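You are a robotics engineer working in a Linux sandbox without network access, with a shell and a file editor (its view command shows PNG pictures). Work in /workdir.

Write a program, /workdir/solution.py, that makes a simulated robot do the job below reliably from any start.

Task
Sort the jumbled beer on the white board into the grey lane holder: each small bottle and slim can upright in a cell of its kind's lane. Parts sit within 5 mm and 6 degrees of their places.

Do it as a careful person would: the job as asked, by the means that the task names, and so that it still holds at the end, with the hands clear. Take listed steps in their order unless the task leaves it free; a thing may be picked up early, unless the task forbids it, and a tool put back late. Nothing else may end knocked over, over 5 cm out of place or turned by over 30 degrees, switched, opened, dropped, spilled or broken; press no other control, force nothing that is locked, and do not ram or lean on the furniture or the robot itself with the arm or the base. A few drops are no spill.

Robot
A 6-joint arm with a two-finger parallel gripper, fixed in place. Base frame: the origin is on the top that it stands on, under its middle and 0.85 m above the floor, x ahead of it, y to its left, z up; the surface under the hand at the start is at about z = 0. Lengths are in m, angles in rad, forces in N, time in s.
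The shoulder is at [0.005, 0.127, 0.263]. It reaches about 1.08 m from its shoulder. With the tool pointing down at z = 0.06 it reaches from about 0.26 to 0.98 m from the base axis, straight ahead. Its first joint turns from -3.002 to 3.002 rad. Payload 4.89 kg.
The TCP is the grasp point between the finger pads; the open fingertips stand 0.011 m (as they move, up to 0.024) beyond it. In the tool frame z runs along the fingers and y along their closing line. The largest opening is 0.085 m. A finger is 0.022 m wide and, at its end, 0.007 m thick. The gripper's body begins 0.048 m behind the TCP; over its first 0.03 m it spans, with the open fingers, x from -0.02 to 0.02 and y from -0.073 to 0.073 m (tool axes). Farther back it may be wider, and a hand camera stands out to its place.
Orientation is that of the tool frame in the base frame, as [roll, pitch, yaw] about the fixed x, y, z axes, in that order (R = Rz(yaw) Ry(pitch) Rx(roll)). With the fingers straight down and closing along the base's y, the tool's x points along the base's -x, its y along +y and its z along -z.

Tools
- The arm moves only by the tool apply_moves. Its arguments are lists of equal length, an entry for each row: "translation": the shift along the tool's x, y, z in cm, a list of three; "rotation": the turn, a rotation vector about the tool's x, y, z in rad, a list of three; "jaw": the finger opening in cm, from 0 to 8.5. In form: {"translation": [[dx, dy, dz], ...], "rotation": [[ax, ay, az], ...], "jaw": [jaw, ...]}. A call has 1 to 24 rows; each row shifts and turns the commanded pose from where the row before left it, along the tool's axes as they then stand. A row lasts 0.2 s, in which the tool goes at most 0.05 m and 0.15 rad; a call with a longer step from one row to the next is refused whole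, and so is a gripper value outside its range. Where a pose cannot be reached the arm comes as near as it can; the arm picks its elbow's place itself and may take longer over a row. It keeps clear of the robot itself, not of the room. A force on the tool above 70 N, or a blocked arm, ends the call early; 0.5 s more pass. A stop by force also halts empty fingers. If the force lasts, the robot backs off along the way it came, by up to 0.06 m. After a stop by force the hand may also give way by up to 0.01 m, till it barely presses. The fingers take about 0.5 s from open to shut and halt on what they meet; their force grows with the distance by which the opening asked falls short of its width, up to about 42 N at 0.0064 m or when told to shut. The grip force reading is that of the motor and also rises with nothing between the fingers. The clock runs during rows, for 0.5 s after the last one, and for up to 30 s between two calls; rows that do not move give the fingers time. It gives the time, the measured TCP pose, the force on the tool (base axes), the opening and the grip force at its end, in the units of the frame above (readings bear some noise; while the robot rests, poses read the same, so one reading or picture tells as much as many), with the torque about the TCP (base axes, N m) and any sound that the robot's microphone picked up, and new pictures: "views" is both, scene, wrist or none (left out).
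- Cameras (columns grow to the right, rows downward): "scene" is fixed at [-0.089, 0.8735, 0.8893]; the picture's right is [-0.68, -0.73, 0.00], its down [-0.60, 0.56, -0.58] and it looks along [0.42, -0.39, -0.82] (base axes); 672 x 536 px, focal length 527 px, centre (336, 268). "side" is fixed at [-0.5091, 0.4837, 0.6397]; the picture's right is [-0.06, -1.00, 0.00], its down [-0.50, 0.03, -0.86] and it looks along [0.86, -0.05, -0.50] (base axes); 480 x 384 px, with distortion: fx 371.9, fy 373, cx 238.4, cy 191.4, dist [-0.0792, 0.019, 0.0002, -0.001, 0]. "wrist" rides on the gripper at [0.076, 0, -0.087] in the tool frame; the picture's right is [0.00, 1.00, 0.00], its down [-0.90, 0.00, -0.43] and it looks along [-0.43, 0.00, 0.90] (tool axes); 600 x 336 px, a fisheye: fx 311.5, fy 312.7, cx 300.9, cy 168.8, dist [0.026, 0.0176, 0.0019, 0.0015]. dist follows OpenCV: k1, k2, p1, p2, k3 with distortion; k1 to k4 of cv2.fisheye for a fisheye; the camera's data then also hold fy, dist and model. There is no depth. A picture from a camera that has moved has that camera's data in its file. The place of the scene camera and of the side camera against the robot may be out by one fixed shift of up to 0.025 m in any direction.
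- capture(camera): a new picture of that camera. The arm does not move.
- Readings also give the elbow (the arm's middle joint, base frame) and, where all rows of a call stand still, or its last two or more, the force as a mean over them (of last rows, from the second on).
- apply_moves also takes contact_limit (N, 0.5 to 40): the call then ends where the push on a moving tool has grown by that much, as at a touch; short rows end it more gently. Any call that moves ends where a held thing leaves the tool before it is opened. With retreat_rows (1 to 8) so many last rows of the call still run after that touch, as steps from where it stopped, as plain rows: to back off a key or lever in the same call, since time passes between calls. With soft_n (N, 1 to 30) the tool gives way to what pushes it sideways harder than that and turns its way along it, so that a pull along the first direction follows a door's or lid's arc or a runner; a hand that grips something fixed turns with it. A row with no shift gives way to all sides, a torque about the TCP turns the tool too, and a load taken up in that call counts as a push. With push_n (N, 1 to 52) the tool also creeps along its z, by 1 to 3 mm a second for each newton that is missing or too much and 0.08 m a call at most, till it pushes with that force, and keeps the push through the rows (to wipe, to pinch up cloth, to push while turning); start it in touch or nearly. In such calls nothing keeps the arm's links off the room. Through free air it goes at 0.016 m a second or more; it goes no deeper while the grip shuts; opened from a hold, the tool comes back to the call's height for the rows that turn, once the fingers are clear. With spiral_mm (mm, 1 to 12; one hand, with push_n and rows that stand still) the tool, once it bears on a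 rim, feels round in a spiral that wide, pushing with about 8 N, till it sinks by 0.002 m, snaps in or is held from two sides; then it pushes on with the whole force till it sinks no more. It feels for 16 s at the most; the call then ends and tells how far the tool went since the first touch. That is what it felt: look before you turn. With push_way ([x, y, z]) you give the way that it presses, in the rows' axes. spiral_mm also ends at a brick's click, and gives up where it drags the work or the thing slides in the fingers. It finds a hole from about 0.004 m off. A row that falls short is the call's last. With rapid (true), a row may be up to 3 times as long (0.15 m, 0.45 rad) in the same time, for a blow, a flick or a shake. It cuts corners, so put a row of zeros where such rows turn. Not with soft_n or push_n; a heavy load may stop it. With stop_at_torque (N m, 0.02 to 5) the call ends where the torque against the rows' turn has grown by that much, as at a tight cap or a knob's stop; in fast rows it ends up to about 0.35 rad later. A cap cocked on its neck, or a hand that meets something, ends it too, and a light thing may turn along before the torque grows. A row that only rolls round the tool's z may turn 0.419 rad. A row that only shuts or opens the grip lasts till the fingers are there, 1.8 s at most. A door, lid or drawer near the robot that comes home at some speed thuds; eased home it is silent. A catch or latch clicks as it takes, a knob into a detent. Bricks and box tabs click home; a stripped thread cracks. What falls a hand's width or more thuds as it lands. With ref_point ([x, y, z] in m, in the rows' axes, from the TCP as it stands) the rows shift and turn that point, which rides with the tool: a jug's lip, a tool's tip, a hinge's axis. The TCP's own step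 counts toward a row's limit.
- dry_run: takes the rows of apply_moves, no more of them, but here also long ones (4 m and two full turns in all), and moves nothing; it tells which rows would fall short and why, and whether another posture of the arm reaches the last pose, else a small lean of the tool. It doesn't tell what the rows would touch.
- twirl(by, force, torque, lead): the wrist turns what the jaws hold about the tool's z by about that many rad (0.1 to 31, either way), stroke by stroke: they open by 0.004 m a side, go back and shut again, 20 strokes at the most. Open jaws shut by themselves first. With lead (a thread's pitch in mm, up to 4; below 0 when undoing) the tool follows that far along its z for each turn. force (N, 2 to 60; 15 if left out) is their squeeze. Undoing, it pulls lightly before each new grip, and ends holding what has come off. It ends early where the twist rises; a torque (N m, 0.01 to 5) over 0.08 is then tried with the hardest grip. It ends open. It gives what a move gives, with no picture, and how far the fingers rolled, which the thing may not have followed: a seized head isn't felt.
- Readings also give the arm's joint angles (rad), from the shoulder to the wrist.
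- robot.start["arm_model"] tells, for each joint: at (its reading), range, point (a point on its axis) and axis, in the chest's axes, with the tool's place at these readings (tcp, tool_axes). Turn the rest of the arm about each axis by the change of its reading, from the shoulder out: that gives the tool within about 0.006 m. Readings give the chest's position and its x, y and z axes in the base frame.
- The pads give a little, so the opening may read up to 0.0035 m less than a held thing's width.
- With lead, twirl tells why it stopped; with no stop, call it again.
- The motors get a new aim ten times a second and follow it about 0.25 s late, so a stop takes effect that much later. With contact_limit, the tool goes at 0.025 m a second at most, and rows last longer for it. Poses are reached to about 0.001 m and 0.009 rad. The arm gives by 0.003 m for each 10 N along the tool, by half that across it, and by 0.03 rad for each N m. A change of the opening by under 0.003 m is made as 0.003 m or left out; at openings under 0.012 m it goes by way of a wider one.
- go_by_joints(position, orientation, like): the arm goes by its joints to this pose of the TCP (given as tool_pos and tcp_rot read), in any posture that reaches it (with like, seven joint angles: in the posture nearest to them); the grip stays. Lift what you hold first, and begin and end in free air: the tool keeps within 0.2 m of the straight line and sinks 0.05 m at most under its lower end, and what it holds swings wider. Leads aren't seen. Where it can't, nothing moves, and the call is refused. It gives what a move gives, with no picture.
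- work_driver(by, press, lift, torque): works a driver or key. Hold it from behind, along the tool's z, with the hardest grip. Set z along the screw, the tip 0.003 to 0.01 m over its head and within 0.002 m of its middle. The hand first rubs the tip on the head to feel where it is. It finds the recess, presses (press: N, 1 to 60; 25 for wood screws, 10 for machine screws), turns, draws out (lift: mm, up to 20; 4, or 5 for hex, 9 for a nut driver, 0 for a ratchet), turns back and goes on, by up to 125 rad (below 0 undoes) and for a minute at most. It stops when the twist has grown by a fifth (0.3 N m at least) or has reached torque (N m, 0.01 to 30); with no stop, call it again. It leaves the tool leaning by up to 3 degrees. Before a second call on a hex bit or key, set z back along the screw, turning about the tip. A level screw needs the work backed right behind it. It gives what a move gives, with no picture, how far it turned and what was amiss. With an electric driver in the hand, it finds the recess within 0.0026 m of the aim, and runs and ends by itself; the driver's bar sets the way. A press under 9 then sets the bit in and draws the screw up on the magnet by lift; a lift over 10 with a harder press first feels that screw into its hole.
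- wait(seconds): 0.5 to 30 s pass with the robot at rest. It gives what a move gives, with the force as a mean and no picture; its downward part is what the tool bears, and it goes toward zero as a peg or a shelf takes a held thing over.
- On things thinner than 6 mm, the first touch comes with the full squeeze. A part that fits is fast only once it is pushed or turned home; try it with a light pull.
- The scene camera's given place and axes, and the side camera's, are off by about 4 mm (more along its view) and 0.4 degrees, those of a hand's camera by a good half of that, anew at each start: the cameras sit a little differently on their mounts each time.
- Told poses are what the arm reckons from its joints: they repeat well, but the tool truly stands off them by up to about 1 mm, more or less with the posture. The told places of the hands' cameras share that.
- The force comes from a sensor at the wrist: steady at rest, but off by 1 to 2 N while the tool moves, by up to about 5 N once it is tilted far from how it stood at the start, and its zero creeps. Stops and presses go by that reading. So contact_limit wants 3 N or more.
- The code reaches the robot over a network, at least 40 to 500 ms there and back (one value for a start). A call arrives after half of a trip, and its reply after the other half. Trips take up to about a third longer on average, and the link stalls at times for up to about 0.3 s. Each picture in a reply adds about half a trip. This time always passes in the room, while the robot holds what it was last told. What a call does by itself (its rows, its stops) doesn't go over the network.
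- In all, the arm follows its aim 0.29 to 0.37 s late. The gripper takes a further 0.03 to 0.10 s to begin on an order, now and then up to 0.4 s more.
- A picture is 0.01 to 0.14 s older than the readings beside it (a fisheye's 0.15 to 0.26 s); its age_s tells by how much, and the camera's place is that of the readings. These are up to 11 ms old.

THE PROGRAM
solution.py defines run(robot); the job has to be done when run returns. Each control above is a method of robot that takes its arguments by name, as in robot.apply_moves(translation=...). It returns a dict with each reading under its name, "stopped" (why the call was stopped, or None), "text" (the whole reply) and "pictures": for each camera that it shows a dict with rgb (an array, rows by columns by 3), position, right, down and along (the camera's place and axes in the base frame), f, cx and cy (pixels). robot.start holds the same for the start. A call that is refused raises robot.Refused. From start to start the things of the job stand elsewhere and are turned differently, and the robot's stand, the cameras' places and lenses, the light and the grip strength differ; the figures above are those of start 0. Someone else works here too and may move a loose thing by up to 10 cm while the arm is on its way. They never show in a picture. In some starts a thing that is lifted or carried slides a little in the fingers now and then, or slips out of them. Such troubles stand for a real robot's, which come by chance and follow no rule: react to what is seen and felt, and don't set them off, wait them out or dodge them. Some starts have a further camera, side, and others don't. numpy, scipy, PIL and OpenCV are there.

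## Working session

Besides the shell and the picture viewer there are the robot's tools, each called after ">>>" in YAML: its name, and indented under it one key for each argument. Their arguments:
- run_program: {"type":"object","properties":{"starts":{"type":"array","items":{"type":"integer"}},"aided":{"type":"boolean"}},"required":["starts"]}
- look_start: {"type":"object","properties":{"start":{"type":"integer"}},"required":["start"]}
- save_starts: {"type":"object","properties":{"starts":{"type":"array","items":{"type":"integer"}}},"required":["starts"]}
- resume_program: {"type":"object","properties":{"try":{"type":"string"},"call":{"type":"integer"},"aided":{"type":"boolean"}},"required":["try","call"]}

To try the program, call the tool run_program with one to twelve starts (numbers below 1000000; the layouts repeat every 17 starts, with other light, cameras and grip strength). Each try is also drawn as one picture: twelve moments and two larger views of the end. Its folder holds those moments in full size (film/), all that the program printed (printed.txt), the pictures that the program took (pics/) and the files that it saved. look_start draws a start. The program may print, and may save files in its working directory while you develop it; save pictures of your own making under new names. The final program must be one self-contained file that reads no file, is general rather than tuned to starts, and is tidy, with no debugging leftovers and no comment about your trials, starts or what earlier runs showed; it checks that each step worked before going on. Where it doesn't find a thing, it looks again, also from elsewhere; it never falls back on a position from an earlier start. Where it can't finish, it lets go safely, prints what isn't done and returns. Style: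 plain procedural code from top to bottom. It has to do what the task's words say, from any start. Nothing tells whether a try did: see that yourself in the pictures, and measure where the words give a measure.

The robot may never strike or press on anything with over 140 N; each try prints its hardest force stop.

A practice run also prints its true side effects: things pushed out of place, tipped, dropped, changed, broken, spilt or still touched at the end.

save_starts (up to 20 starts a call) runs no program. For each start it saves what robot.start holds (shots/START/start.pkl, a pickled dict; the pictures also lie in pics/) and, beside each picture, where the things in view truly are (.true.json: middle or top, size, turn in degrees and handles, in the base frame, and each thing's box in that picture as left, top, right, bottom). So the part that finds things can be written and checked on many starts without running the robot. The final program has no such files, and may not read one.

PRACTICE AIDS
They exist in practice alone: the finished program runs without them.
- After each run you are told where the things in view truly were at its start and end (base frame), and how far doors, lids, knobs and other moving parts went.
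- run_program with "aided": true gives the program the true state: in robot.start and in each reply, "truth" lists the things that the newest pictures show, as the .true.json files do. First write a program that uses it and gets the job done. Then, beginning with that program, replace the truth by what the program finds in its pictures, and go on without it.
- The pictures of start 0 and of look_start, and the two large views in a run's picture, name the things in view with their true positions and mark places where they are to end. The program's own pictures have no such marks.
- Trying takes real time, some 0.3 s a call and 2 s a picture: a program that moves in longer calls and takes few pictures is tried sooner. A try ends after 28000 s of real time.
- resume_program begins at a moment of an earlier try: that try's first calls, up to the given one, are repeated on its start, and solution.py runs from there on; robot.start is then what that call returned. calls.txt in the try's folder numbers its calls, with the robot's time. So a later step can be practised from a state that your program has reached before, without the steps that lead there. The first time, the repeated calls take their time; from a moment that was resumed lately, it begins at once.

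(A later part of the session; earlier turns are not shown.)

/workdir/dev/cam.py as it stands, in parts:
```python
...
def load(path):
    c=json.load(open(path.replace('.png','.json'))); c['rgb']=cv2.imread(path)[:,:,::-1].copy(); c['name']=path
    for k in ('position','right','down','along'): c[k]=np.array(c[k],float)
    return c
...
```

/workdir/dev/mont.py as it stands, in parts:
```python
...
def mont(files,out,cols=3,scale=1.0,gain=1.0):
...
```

```bash
cd /workdir && ls && ls runs runs/007_start0 runs/007_start0/pics && cat dev/basic.py dev/kin.py dev/cam.py dev/mont.py && cat solution.py
```

```text
dev
pics
runs
shots
solution.py
start0
runs:
002_start1
003_start14
004_start14
005_start14
006_start14
007_start0
007_start1
007_start10
007_start11
007_start2
007_start3
007_start4
007_start5
007_start6
007_start7
007_start8
007_start9

runs/007_start0:
calls.txt
film
film.png
pics
printed.txt
solution.py
truth.pkl

runs/007_start0/pics:
000_scene.json
000_scene.png
000_side.json
000_side.png
000_wrist.json
000_wrist.png
004_wrist.json
004_wrist.png
007_wrist.json
007_wrist.png
010_wrist.json
010_wrist.png
012_wrist.json
012_wrist.png
015_wrist.json
015_wrist.png
017_wrist.json
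017_wrist.png
020_wrist.json
020_wrist.png
022_wrist.json
022_wrist.png
025_wrist.json
025_wrist.png
027_wrist.json
027_wrist.png
030_wrist.json
030_wrist.png
import numpy as np, pickle, time
from scipy.spatial.transform import Rotation as Rot
S={}
def note(r):
    S['r']=r; S['p']=np.array(r['tool_pos']); S['R']=Rot.from_euler('xyz',r['tcp_rot']).as_matrix(); return r
def down(yaw,tilt=0.0):
    return Rot.from_euler('z',yaw).as_matrix()@np.diag([-1.,1,-1])@Rot.from_euler('y',tilt).as_matrix()
def move(robot,p,R,jaw=8.5,step=0.04,turn=0.13,views='none',**kw):
    p=np.array(p,float)
    while True:
        p0,R0=S['p'],S['R']
        rv=Rot.from_matrix(R0.T@R).as_rotvec()
        n=max(1,int(np.ceil(max(np.linalg.norm(p-p0)/step,np.linalg.norm(rv)/turn))))
        T=[];Q=[];Rc=R0
        for i in range(min(n,24)):
            T.append(list(Rc.T@(p-p0)/n*100)); Q.append(list(rv/n)); Rc=Rc@Rot.from_rotvec(rv/n).as_matrix()
        r=note(robot.apply_moves(translation=T,rotation=Q,jaw=[jaw]*len(T),views=views if n<=24 else 'none',**kw))
        if n<=24 or r['stopped']: return r
def err(p,R):
    return np.round((S['p']-p)*1000,1), np.round(Rot.from_matrix(S['R']@R.T).as_rotvec(),4)
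def ik(p,R):
    t=R[:,2]; w=p-0.2421*t-[0.06,0,0.263]; r=np.hypot(w[0],w[1])
    if r<0.135: return None
    q1=np.arctan2(w[1],w[0])-np.arcsin(0.134/r); u=np.array([np.cos(q1),np.sin(q1),0]); v=np.array([-u[1],u[0],0])
    q5=np.arccos(np.clip(t@v,-1,1)); a=np.arctan2(-t@u,-t[2]); d=np.cos(a)*u-np.sin(a)*np.array([0,0,1.])
    w1=w-0.1*d; X,Z=w1@u,w1[2]; c=(X*X+Z*Z-0.425**2-0.392**2)/(2*0.425*0.392)
    if abs(c)>1: return None
    q3=np.arccos(c); q2=np.arctan2(X,Z)-np.arctan2(0.392*np.sin(q3),0.425+0.392*c)
    q6=np.arctan2(R[:,0]@np.cross(t,-d),-R[:,0]@d)
    return np.array([q1,q2,q3,q2+q3-a,q5,q6])
import numpy as np, cv2, json, glob, pickle
from scipy.spatial.transform import Rotation as Rot
from scipy.optimize import least_squares
def load(path):
    c=json.load(open(path.replace('.png','.json'))); c['rgb']=cv2.imread(path)[:,:,::-1].copy(); c['name']=path
    for k in ('position','right','down','along'): c[k]=np.array(c[k],float)
    return c
def frame(c,m=None):
    R=np.stack([c['right'],c['down'],c['along']],1); u,_,vt=np.linalg.svd(R); R=u@vt; p=c['position']
    if m is not None:
        p=p+R@m[:3]; R=R@Rot.from_rotvec(m[3:6]).as_matrix()
    return p,R
def proj(c,X,m=None):
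    p,R=frame(c,m); q=(np.asarray(X,float)-p)@R
    fy=c.get('fy',c['f'])
    if c.get('model')=='fisheye':
        r=np.hypot(q[...,0],q[...,1])+1e-12; t=np.arctan2(r,q[...,2]); k=c['dist']; t2=t*t
        s=t*(1+t2*(k[0]+t2*(k[1]+t2*(k[2]+t2*k[3]))))/r
        return np.stack([c['cx']+c['f']*s*q[...,0],c['cy']+fy*s*q[...,1]],-1)
    x=q[...,0]/q[...,2]; y=q[...,1]/q[...,2]
    if 'dist' in c:
        k=c['dist']; r2=x*x+y*y; d=1+r2*(k[0]+r2*(k[1]+r2*k[4])); x,y=x*d+2*k[2]*x*y+k[3]*(r2+2*x*x),y*d+k[2]*(r2+2*y*y)+2*k[3]*x*y
    return np.stack([c['cx']+c['f']*x,c['cy']+fy*y],-1)
def ray(c,uv,m=None):
    p,R=frame(c,m); uv=np.asarray(uv,float)
    x=(uv[...,0]-c['cx'])/c['f']; y=(uv[...,1]-c['cy'])/c.get('fy',c['f'])
    if c.get('model')=='fisheye':
        d=np.hypot(x,y)+1e-12; t=d.copy(); k=c['dist']
        for _ in range(12):
            t2=t*t; t=d/(1+t2*(k[0]+t2*(k[1]+t2*(k[2]+t2*k[3]))))
        v=np.stack([x/d*np.sin(t),y/d*np.sin(t),np.cos(t)],-1)
    else:
        v=np.stack([x,y,np.ones_like(x)],-1); v/=np.linalg.norm(v,axis=-1,keepdims=True)
    return p,v@R.T
def tri(obs,m=None):
    A=np.zeros((3,3));b=np.zeros(3)
    for c,uv in obs:
        p,d=ray(c,uv,m if c.get('model')=='fisheye' else None); P=np.eye(3)-np.outer(d,d); A+=P; b+=P@p
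    X=np.linalg.solve(A,b)
    return X,[np.round(proj(c,X,m if c.get('model')=='fisheye' else None)-uv,1) for c,uv in obs]
def ortho(c,z,box,res,m=None):
    xs=np.arange(box[1],box[0],-res); ys=np.arange(box[3],box[2],-res)
    X=np.stack(np.broadcast_arrays(xs[:,None],ys[None],z),-1)
    uv=proj(c,X,m).astype(np.float32)
    return cv2.remap(c['rgb'],uv[...,0],uv[...,1],cv2.INTER_CUBIC)
import sys,cv2,numpy as np,os
def mont(files,out,cols=3,scale=1.0,gain=1.0):
    ims=[]
    for f in files:
        im=cv2.imread(f) if isinstance(f,str) else f
        im=cv2.resize(im,None,fx=scale,fy=scale,interpolation=cv2.INTER_CUBIC if scale>1 else cv2.INTER_AREA)
        im=np.clip(im.astype(float)*gain,0,255).astype(np.uint8)
        if isinstance(f,str): cv2.putText(im,os.path.basename(f),(4,14),0,0.5,(0,255,255),1)
        ims.append(im)
    h=max(i.shape[0] for i in ims); w=max(i.shape[1] for i in ims)
    rows=(len(ims)+cols-1)//cols
    M=np.zeros((rows*h,cols*w,3),np.uint8)
    for k,i in enumerate(ims): M[k//cols*h:k//cols*h+i.shape[0],k%cols*w:k%cols*w+i.shape[1]]=i
    cv2.imwrite(out,M)
if __name__=='__main__':
    mont(sys.argv[4:],sys.argv[1],int(sys.argv[2]),float(sys.argv[3]))
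import numpy as np, pickle, time
from scipy.spatial.transform import Rotation as Rot
S={}
def note(r):
    S['r']=r; S['p']=np.array(r['tool_pos']); S['R']=Rot.from_euler('xyz',r['tcp_rot']).as_matrix(); return r
def down(yaw,tilt=0.0):
    return Rot.from_euler('z',yaw).as_matrix()@np.diag([-1.,1,-1])@Rot.from_euler('y',tilt).as_matrix()
def move(robot,p,R,jaw=8.5,step=0.04,turn=0.13,views='none',**kw):
    p=np.array(p,float)
    while True:
        p0,R0=S['p'],S['R']
        rv=Rot.from_matrix(R0.T@R).as_rotvec()
        n=max(1,int(np.ceil(max(np.linalg.norm(p-p0)/step,np.linalg.norm(rv)/turn))))
        T=[];Q=[];Rc=R0
        for i in range(min(n,24)):
            T.append(list(Rc.T@(p-p0)/n*100)); Q.append(list(rv/n)); Rc=Rc@Rot.from_rotvec(rv/n).as_matrix()
        r=note(robot.apply_moves(translation=T,rotation=Q,jaw=[jaw]*len(T),views=views if n<=24 else 'none',**kw))
        if n<=24 or r['stopped']: return r
def err(p,R):
    return np.round((S['p']-p)*1000,1), np.round(Rot.from_matrix(S['R']@R.T).as_rotvec(),4)
def run(robot):
    note(robot.start)
    p=S['p']
    if p[0]<0.3:
        move(robot,[0.1,0.6,0.3],down(0)); move(robot,[0.3,0.55,0.3],down(0))
    else:
        move(robot,[p[0],p[1],0.37],down(0)); move(robot,[0.40,0.40,0.35],down(0))
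    for x,y,z,h,t in [(.34,.40,.35,0,.35),(.34,.22,.37,0,.35),(.47,.19,.37,0,.2),(.47,.37,.33,0,.2),(.47,.56,.33,0,.2),(.47,.75,.33,0,.2),(.32,.76,.35,0,.35),(.32,.58,.35,0,.35),
                      (.30,.476,.2,0,.2),(.26,.52,.23,1.57,.2),(.24,.50,.23,3.0,.1)]:
        R=down(h,t); r=move(robot,[x,y,z],R)
        print(err(np.array([x,y,z]),R),r['stopped'])
        r=robot.capture(camera='wrist')
    pickle.dump(r['truth'],open('truth.pkl','wb'))
```

View /workdir/start0/pics/000_scene.png

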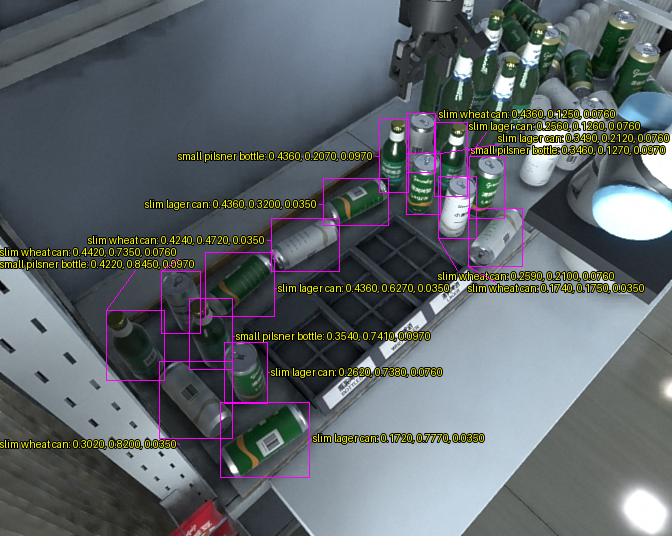

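```bash
cd /workdir && python3 dev/mont.py /tmp/m.png 3 1.0 runs/007_start0/pics/*_wrist.png && cat runs/007_start0/pics/004_wrist.json && python3 -c "
import pickle
for t in pickle.load(open('runs/007_start0/truth.pkl','rb')): print(t)
"
```

```text
{"position": [0.2983, 0.4, 0.4605], "right": [0.0003, 1.0, 0.0073], "down": [0.9953, -0.001, 0.0973], "along": [0.0973, 0.0072, -0.9953], "f": 311.5, "cx": 300.9, "cy": 168.8, "fy": 312.7, "dist": [0.026, 0.0176, 0.0019, 0.0015], "model": "fisheye", "age_s": 0.177}{'name': 'small pilsner bottle', 'centre': [0.436, 0.207, 0.097], 'size': [0.055, 0.055, 0.175], 'yaw': -150.0, 'tilt': 0, 'foot_top_z': [0.009, 0.184]}
{'name': 'small pilsner bottle', 'centre': [0.346, 0.127, 0.097], 'size': [0.055, 0.055, 0.175], 'yaw': -103.0, 'tilt': 0, 'foot_top_z': [0.009, 0.184]}
{'name': 'small pilsner bottle', 'centre': [0.422, 0.845, 0.097], 'size': [0.055, 0.055, 0.175], 'yaw': 169.0, 'tilt': 0, 'foot_top_z': [0.009, 0.184]}
{'name': 'small pilsner bottle', 'centre': [0.354, 0.741, 0.097], 'size': [0.055, 0.055, 0.175], 'yaw': -9.0, 'tilt': 0, 'foot_top_z': [0.009, 0.184]}
{'name': 'slim wheat can', 'centre': [0.442, 0.735, 0.076], 'size': [0.053, 0.053, 0.134], 'yaw': -150.0, 'tilt': 0, 'foot_top_z': [0.009, 0.143]}
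{'name': 'slim wheat can', 'centre': [0.259, 0.21, 0.076], 'size': [0.053, 0.053, 0.134], 'yaw': -103.0, 'tilt': 0, 'foot_top_z': [0.009, 0.143]}
{'name': 'slim wheat can', 'centre': [0.424, 0.472, 0.035], 'size': [0.053, 0.053, 0.134], 'yaw': 174.0, 'tilt': 90, 'foot_top_z': [-0.002, 0.073]}
{'name': 'slim wheat can', 'centre': [0.174, 0.175, 0.035], 'size': [0.053, 0.053, 0.134], 'yaw': -172.0, 'tilt': 90, 'foot_top_z': [0.006, 0.065]}
{'name': 'slim wheat can', 'centre': [0.302, 0.82, 0.035], 'size': [0.053, 0.053, 0.134], 'yaw': 93.0, 'tilt': 90, 'foot_top_z': [-0.002, 0.073]}
{'name': 'slim wheat can', 'centre': [0.436, 0.125, 0.076], 'size': [0.053, 0.053, 0.134], 'yaw': 85.0, 'tilt': 0, 'foot_top_z': [0.009, 0.143]}
{'name': 'slim lager can', 'centre': [0.349, 0.212, 0.076], 'size': [0.053, 0.053, 0.134], 'yaw': -150.0, 'tilt': 0, 'foot_top_z': [0.009, 0.143]}
{'name': 'slim lager can', 'centre': [0.256, 0.126, 0.076], 'size': [0.053, 0.053, 0.134], 'yaw': -103.0, 'tilt': 0, 'foot_top_z': [0.009, 0.143]}
{'name': 'slim lager can', 'centre': [0.262, 0.738, 0.076], 'size': [0.053, 0.053, 0.134], 'yaw': -56.0, 'tilt': 0, 'foot_top_z': [0.009, 0.143]}
{'name': 'slim lager can', 'centre': [0.436, 0.627, 0.035], 'size': [0.053, 0.053, 0.134], 'yaw': 6.0, 'tilt': 90, 'foot_top_z': [0.006, 0.065]}
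{'name': 'slim lager can', 'centre': [0.436, 0.32, 0.035], 'size': [0.053, 0.053, 0.134], 'yaw': -9.0, 'tilt': 90, 'foot_top_z': [-0.002, 0.073]}
{'name': 'slim lager can', 'centre': [0.172, 0.777, 0.035], 'size': [0.053, 0.053, 0.134], 'yaw': 173.0, 'tilt': 90, 'foot_top_z': [0.006, 0.065]}
```

View /tmp/m.png

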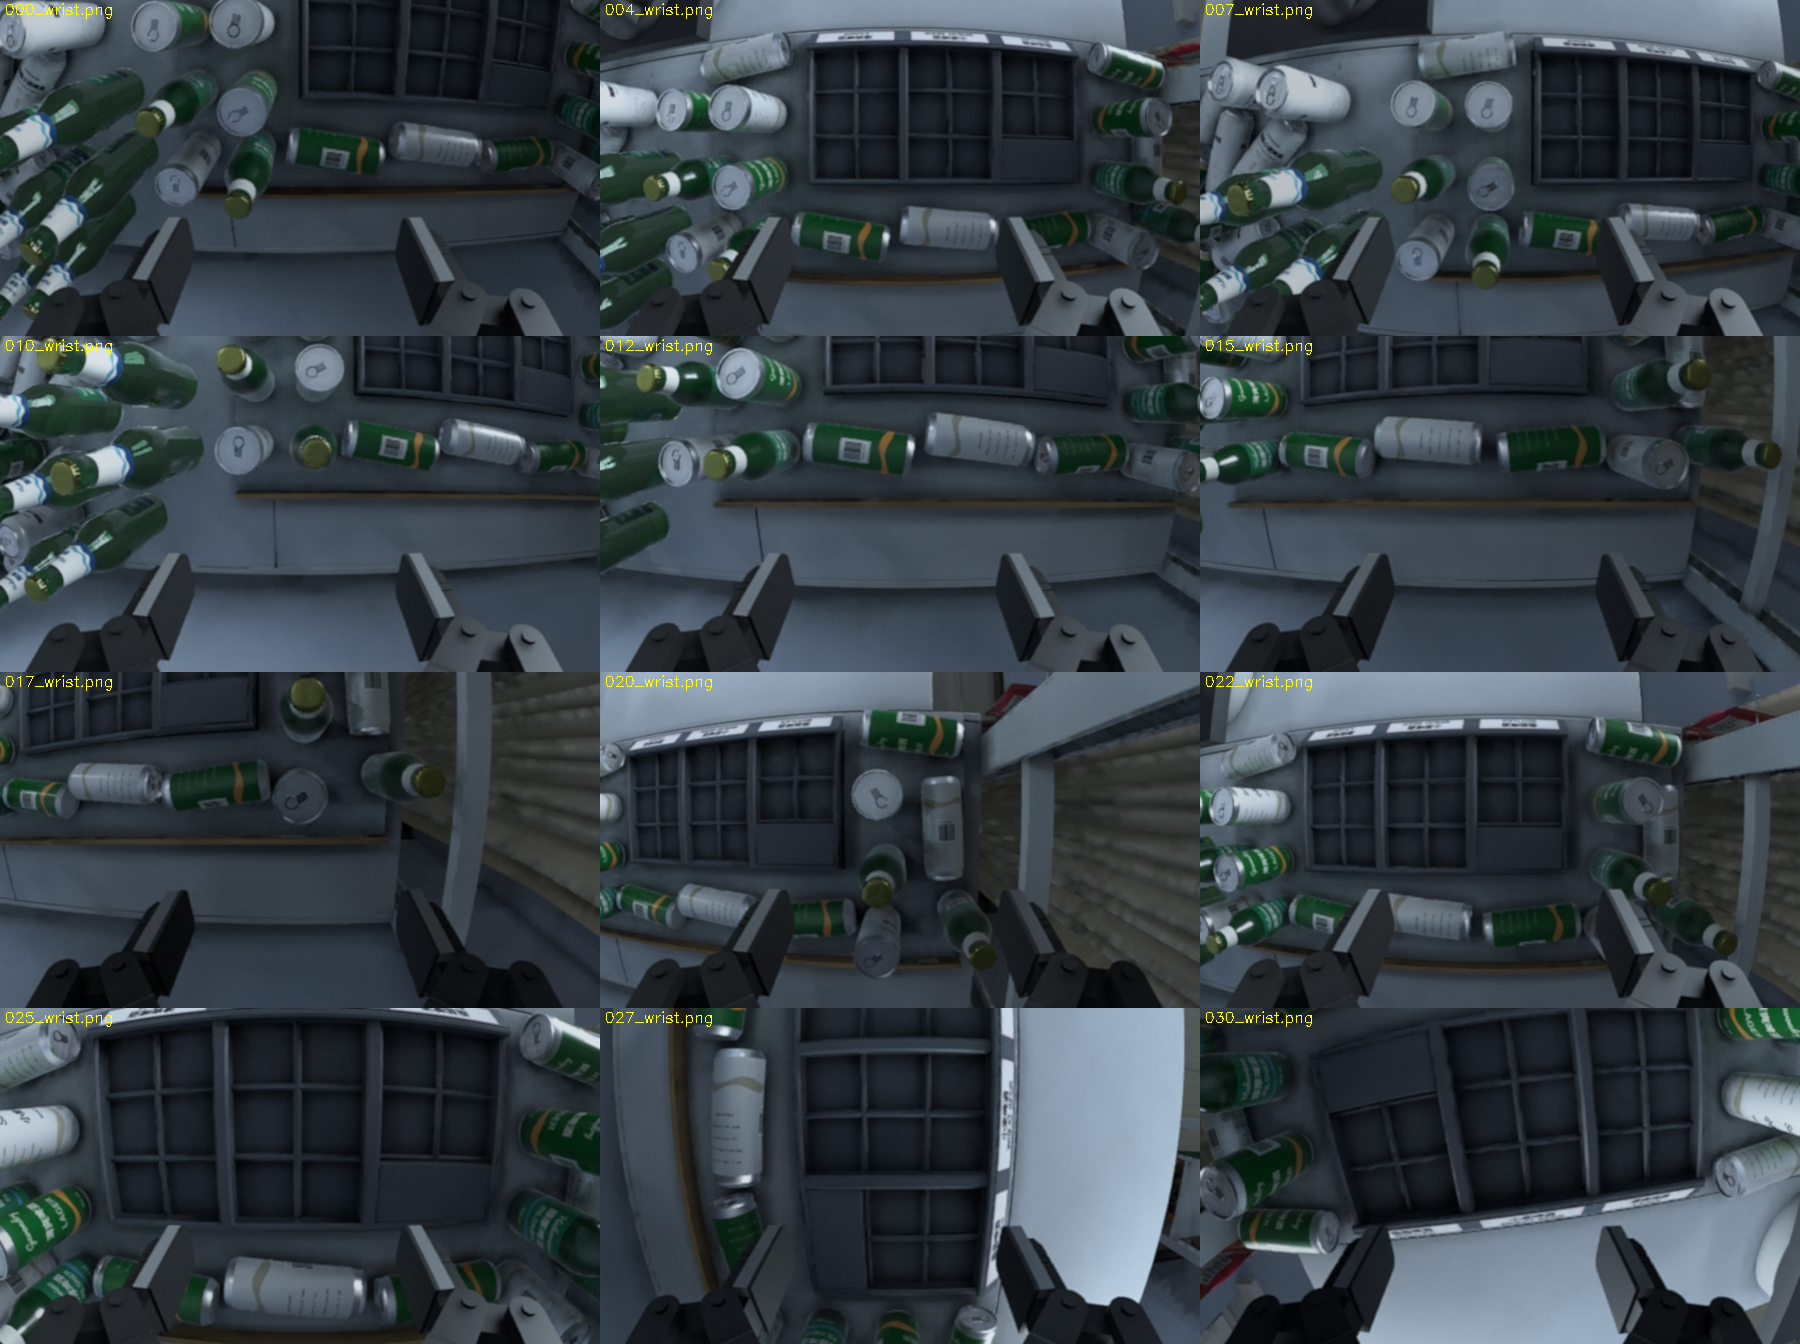

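```bash
cd /workdir && python3 dev/mont.py /tmp/m.png 3 1.0 runs/007_start{0,1,2,3,4,5,6,7,8,9,10,11}/pics/$(echo)*_wrist.png >/dev/null; python3 - <<'E'
import glob,sys
sys.path.insert(0,'dev')
from mont import mont
fs=[]
for s in range(12):
    f=sorted(glob.glob(f'runs/007_start{s}/pics/*_wrist.png')); print(s,len(f)); fs.append(f[7])
mont(fs,'/tmp/m.png',3)
fs=[]
for s in range(12):
    f=sorted(glob.glob(f'runs/007_start{s}/pics/*_wrist.png')); fs.append(f[2])
mont(fs,'/tmp/m2.png',3)
E
```

```text
0 12
1 12
2 12
3 12
4 12
5 12
6 12
7 12
8 12
9 12
10 12
11 12
```

View /tmp/m.png

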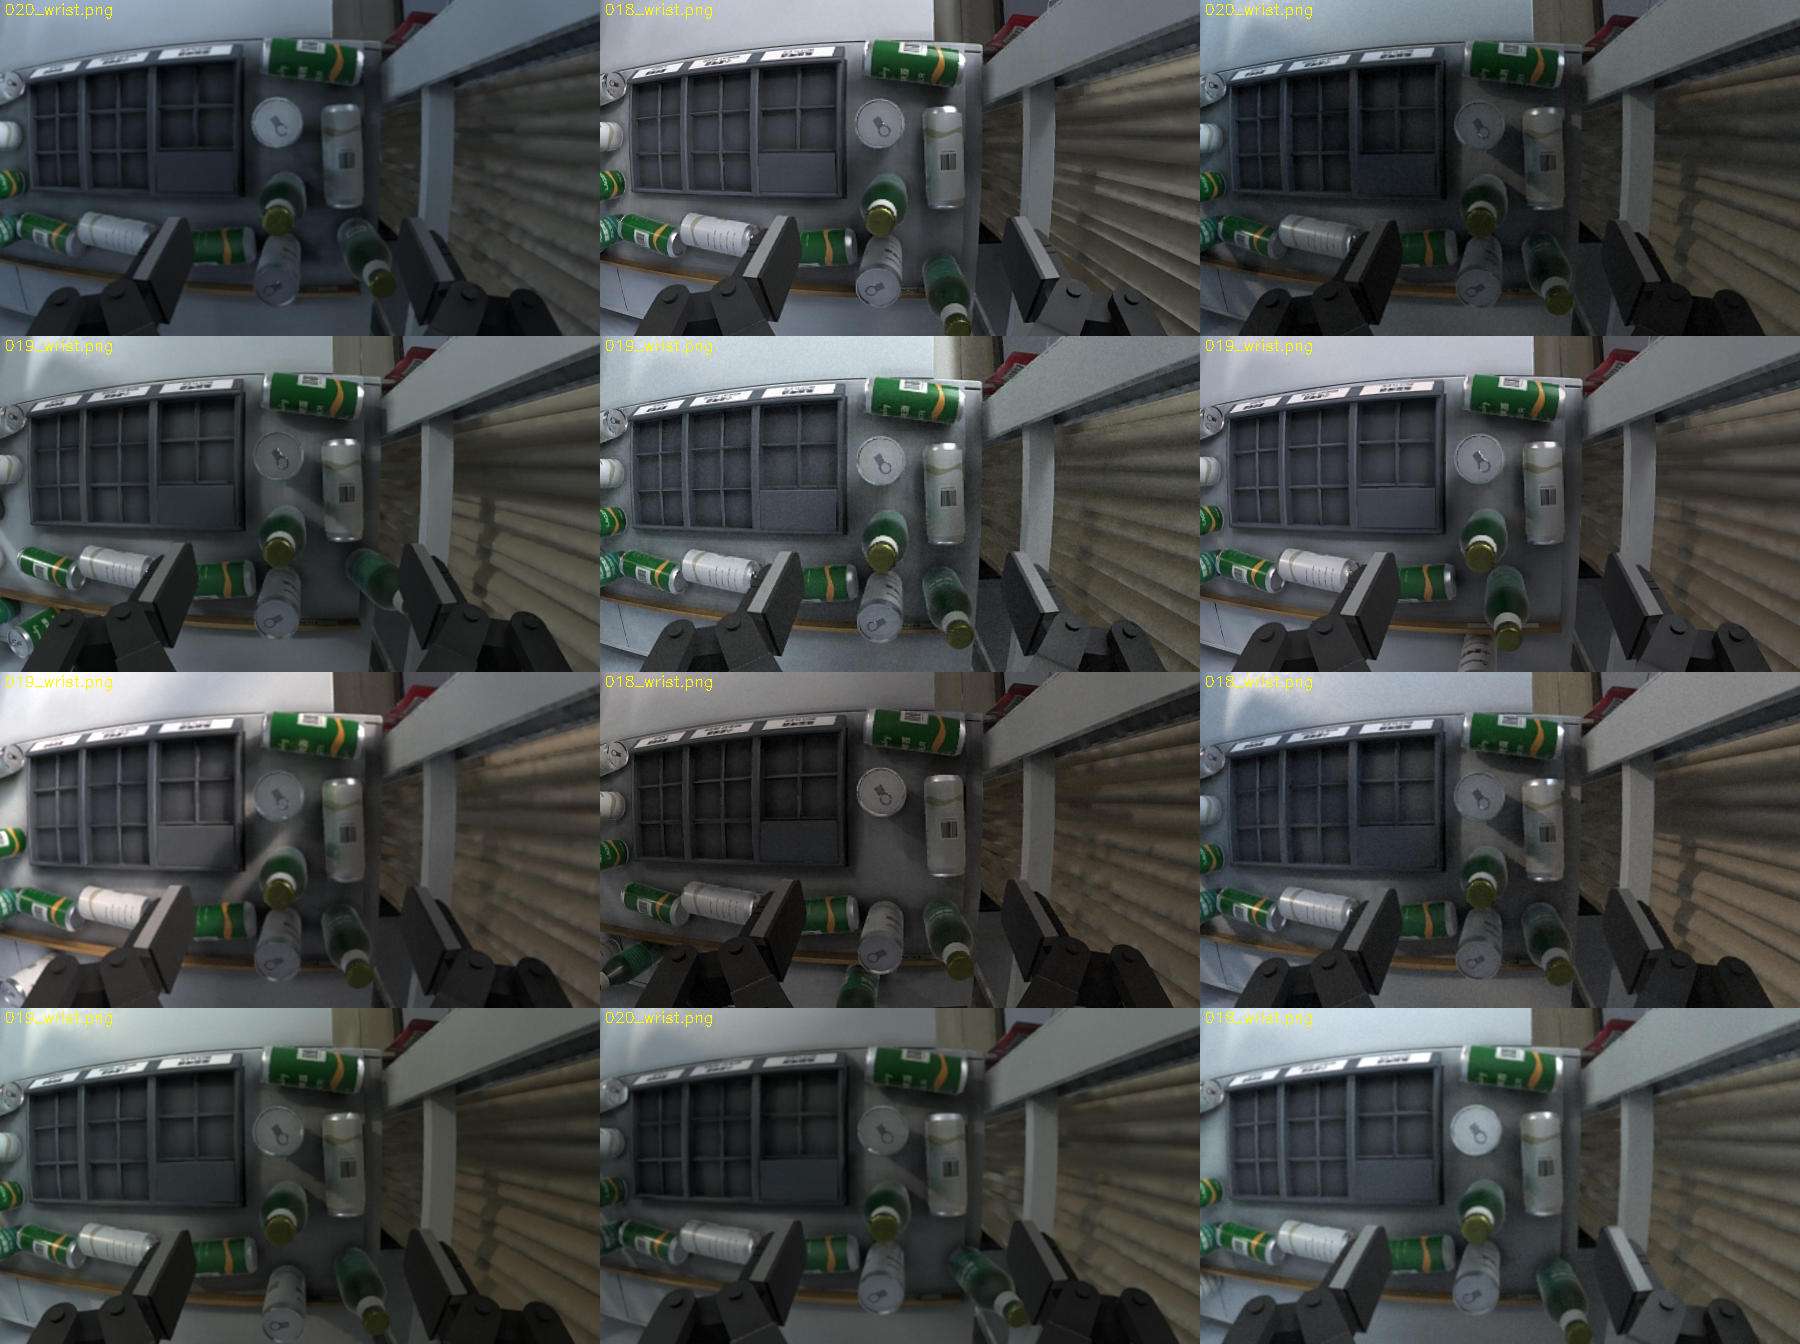

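View /tmp/m2.png

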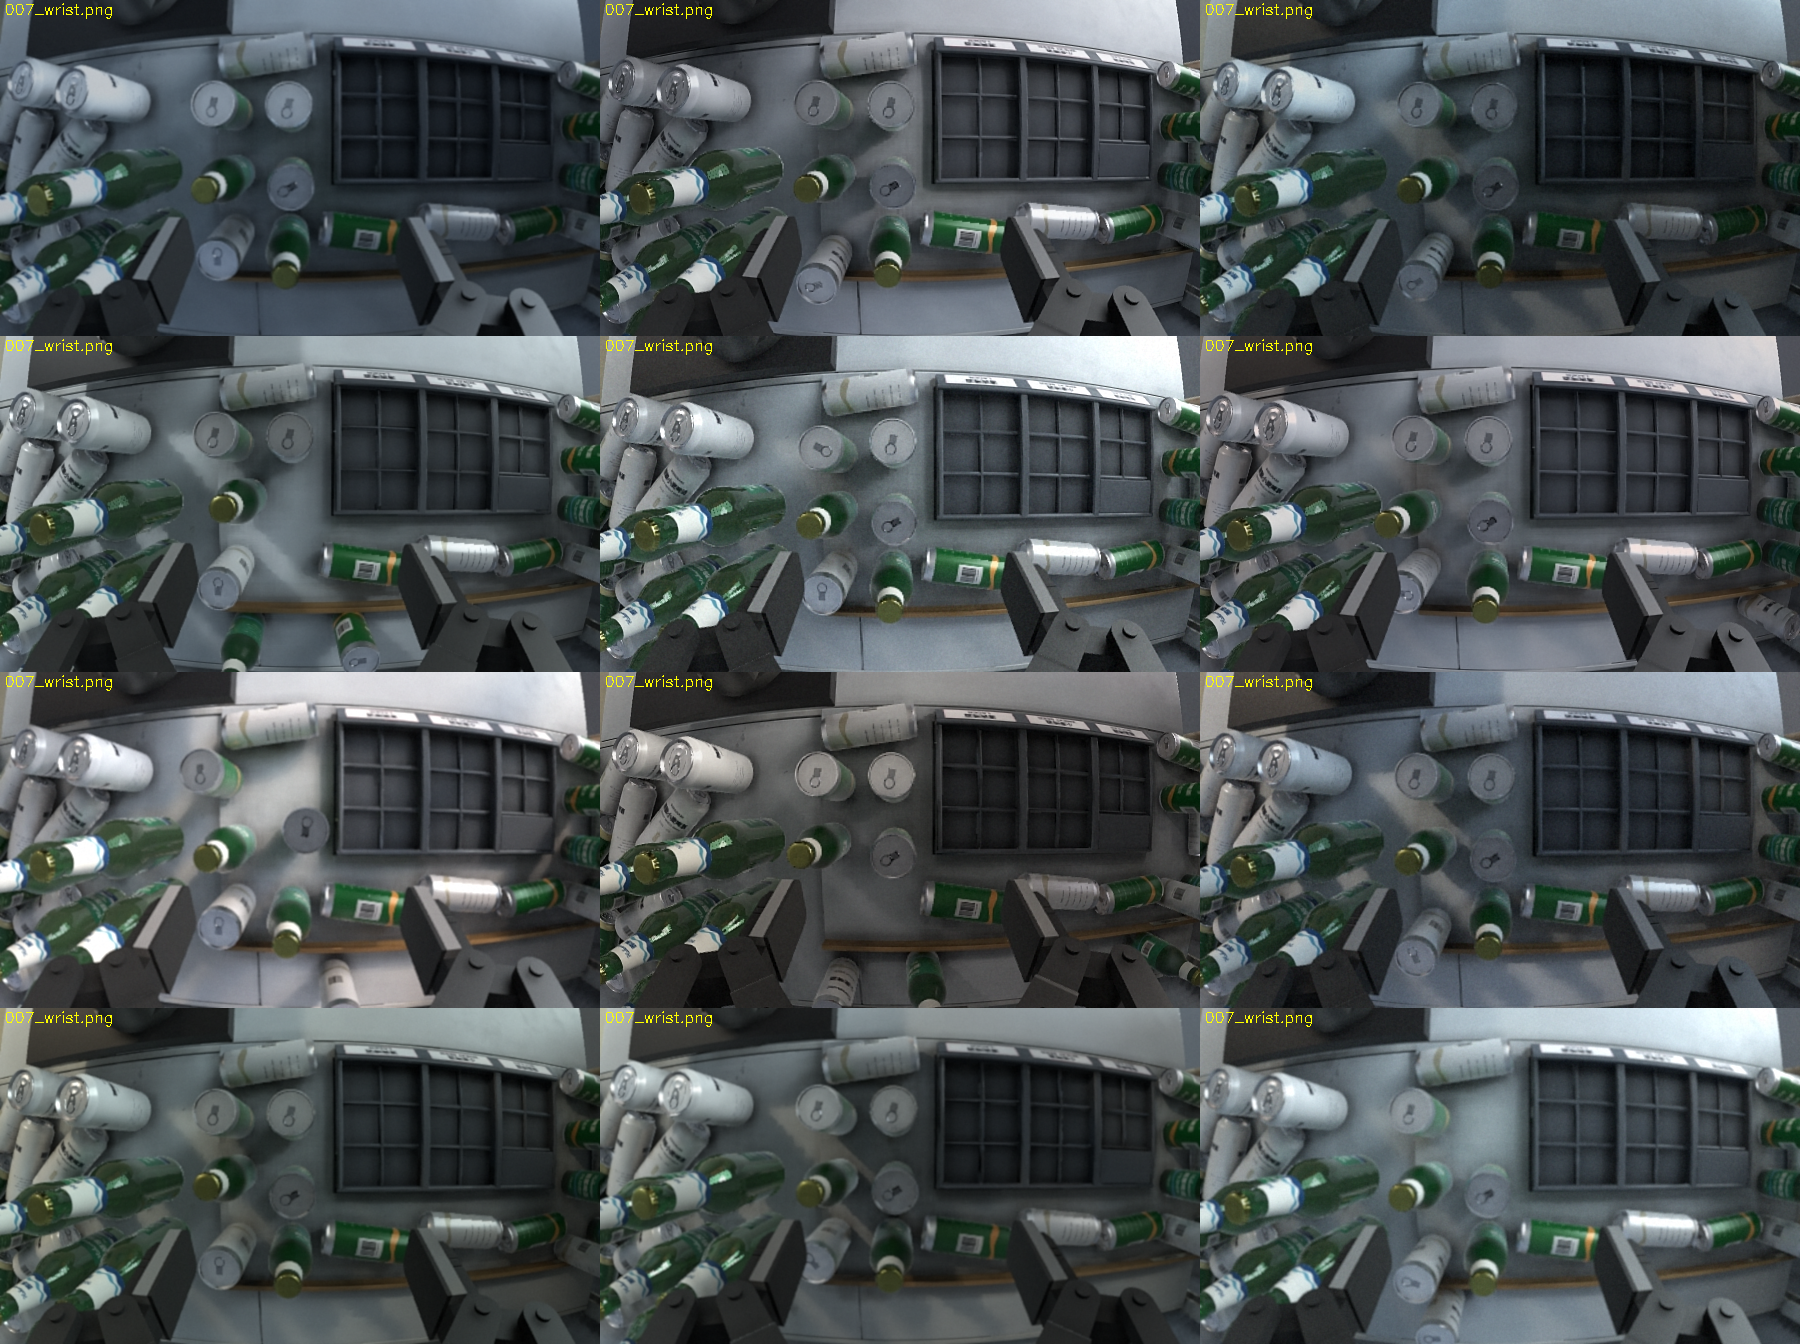

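```bash
cd /workdir && python3 - <<'E'
import pickle,json,glob
for s in (3,10):
    for t in pickle.load(open(f'runs/007_start{s}/truth.pkl','rb')):
        if t['tilt'] not in (0,90) or t['centre'][0]>0.5: print(s,t)
import numpy as np
for s in range(17):
    d=pickle.load(open(f'shots/{s}/start.pkl','rb'))
    T={}
    for f in glob.glob(f'shots/{s}/pics/*.true.json'):
        j=json.load(open(f))
        if s==0 and 'scene' in f: print(str(j)[:600])
    print(s,np.round(d['tool_pos'],3),list(d['pictures']),[len(pickle.load(open(f'runs/007_start{s}/truth.pkl','rb')))] if s<12 else '')
E
python3 - <<'E'
import sys,glob,cv2
sys.path.insert(0,'/workdir/dev')
from mont import mont
f=sorted(glob.glob('/workdir/runs/007_start10/pics/*_wrist.png'))
g=sorted(glob.glob('/workdir/runs/007_start3/pics/*_wrist.png'))
mont([f[5],f[6],g[5],g[6]],'/tmp/m.png',2,1.5,1.6)
E
```

```text
3 {'name': 'small pilsner bottle', 'centre': [0.547, 0.137, 0.088], 'size': [0.055, 0.055, 0.175], 'yaw': -13.0, 'tilt': 0, 'foot_top_z': [0.0, 0.175]}
3 {'name': 'small pilsner bottle', 'centre': [0.417, 0.87, 0.095], 'size': [0.055, 0.055, 0.175], 'yaw': 86.0, 'tilt': 10, 'foot_top_z': [0.004, 0.186]}
3 {'name': 'slim lager can', 'centre': [0.541, 0.302, 0.067], 'size': [0.053, 0.053, 0.134], 'yaw': -172.0, 'tilt': 0, 'foot_top_z': [0.0, 0.134]}
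10 {'name': 'small pilsner bottle', 'centre': [0.454, 0.87, 0.095], 'size': [0.055, 0.055, 0.175], 'yaw': -14.0, 'tilt': 9, 'foot_top_z': [0.003, 0.187]}
{'time_s': 0.0, 'things': [{'name': 'small pilsner bottle', 'centre': [0.436, 0.207, 0.097], 'size': [0.055, 0.055, 0.175], 'yaw': -150.0, 'tilt': 0, 'foot_top_z': [0.009, 0.184], 'box': [379, 119, 408, 192]}, {'name': 'small pilsner bottle', 'centre': [0.346, 0.127, 0.097], 'size': [0.055, 0.055, 0.175], 'yaw': -103.0, 'tilt': 0, 'foot_top_z': [0.009, 0.184], 'box': [434, 122, 467, 196]}, {'name': 'small pilsner bottle', 'centre': [0.422, 0.845, 0.097], 'size': [0.055, 0.055, 0.175], 'yaw': 169.0, 'tilt': 0, 'foot_top_z': [0.009, 0.184], 'box': [106, 310, 164, 380]}, {'name': 'small pilsner b
0 [0.345 0.268 0.356] ['scene', 'wrist', 'side'] [16]
1 [0.517 0.165 0.263] ['scene', 'wrist', 'side'] [16]
2 [0.054 0.587 0.265] ['scene', 'wrist', 'side'] [16]
3 [0.186 0.49  0.344] ['scene', 'wrist', 'side'] [16]
4 [-0.054  0.566  0.256] ['scene', 'wrist', 'side'] [16]
5 [0.106 0.486 0.345] ['scene', 'wrist', 'side'] [16]
6 [0.005 0.564 0.31 ] ['scene', 'wrist', 'side'] [16]
7 [0.541 0.144 0.348] ['scene', 'wrist', 'side'] [16]
8 [0.375 0.224 0.273] ['scene', 'wrist', 'side'] [16]
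9 [0.484 0.239 0.299] ['scene', 'wrist', 'side'] [16]
10 [0.369 0.296 0.345] ['scene', 'wrist', 'side'] [16]
11 [0.308 0.394 0.316] ['scene', 'wrist', 'side'] [16]
12 [0.208 0.555 0.318] ['scene', 'wrist', 'side'] 
13 [0.135 0.476 0.337] ['scene', 'wrist', 'side'] 
14 [0.323 0.442 0.331] ['scene', 'wrist', 'side'] 
15 [0.107 0.618 0.277] ['scene', 'wrist', 'side'] 
16 [0.534 0.11  0.343] ['scene', 'wrist', 'side'] 
```

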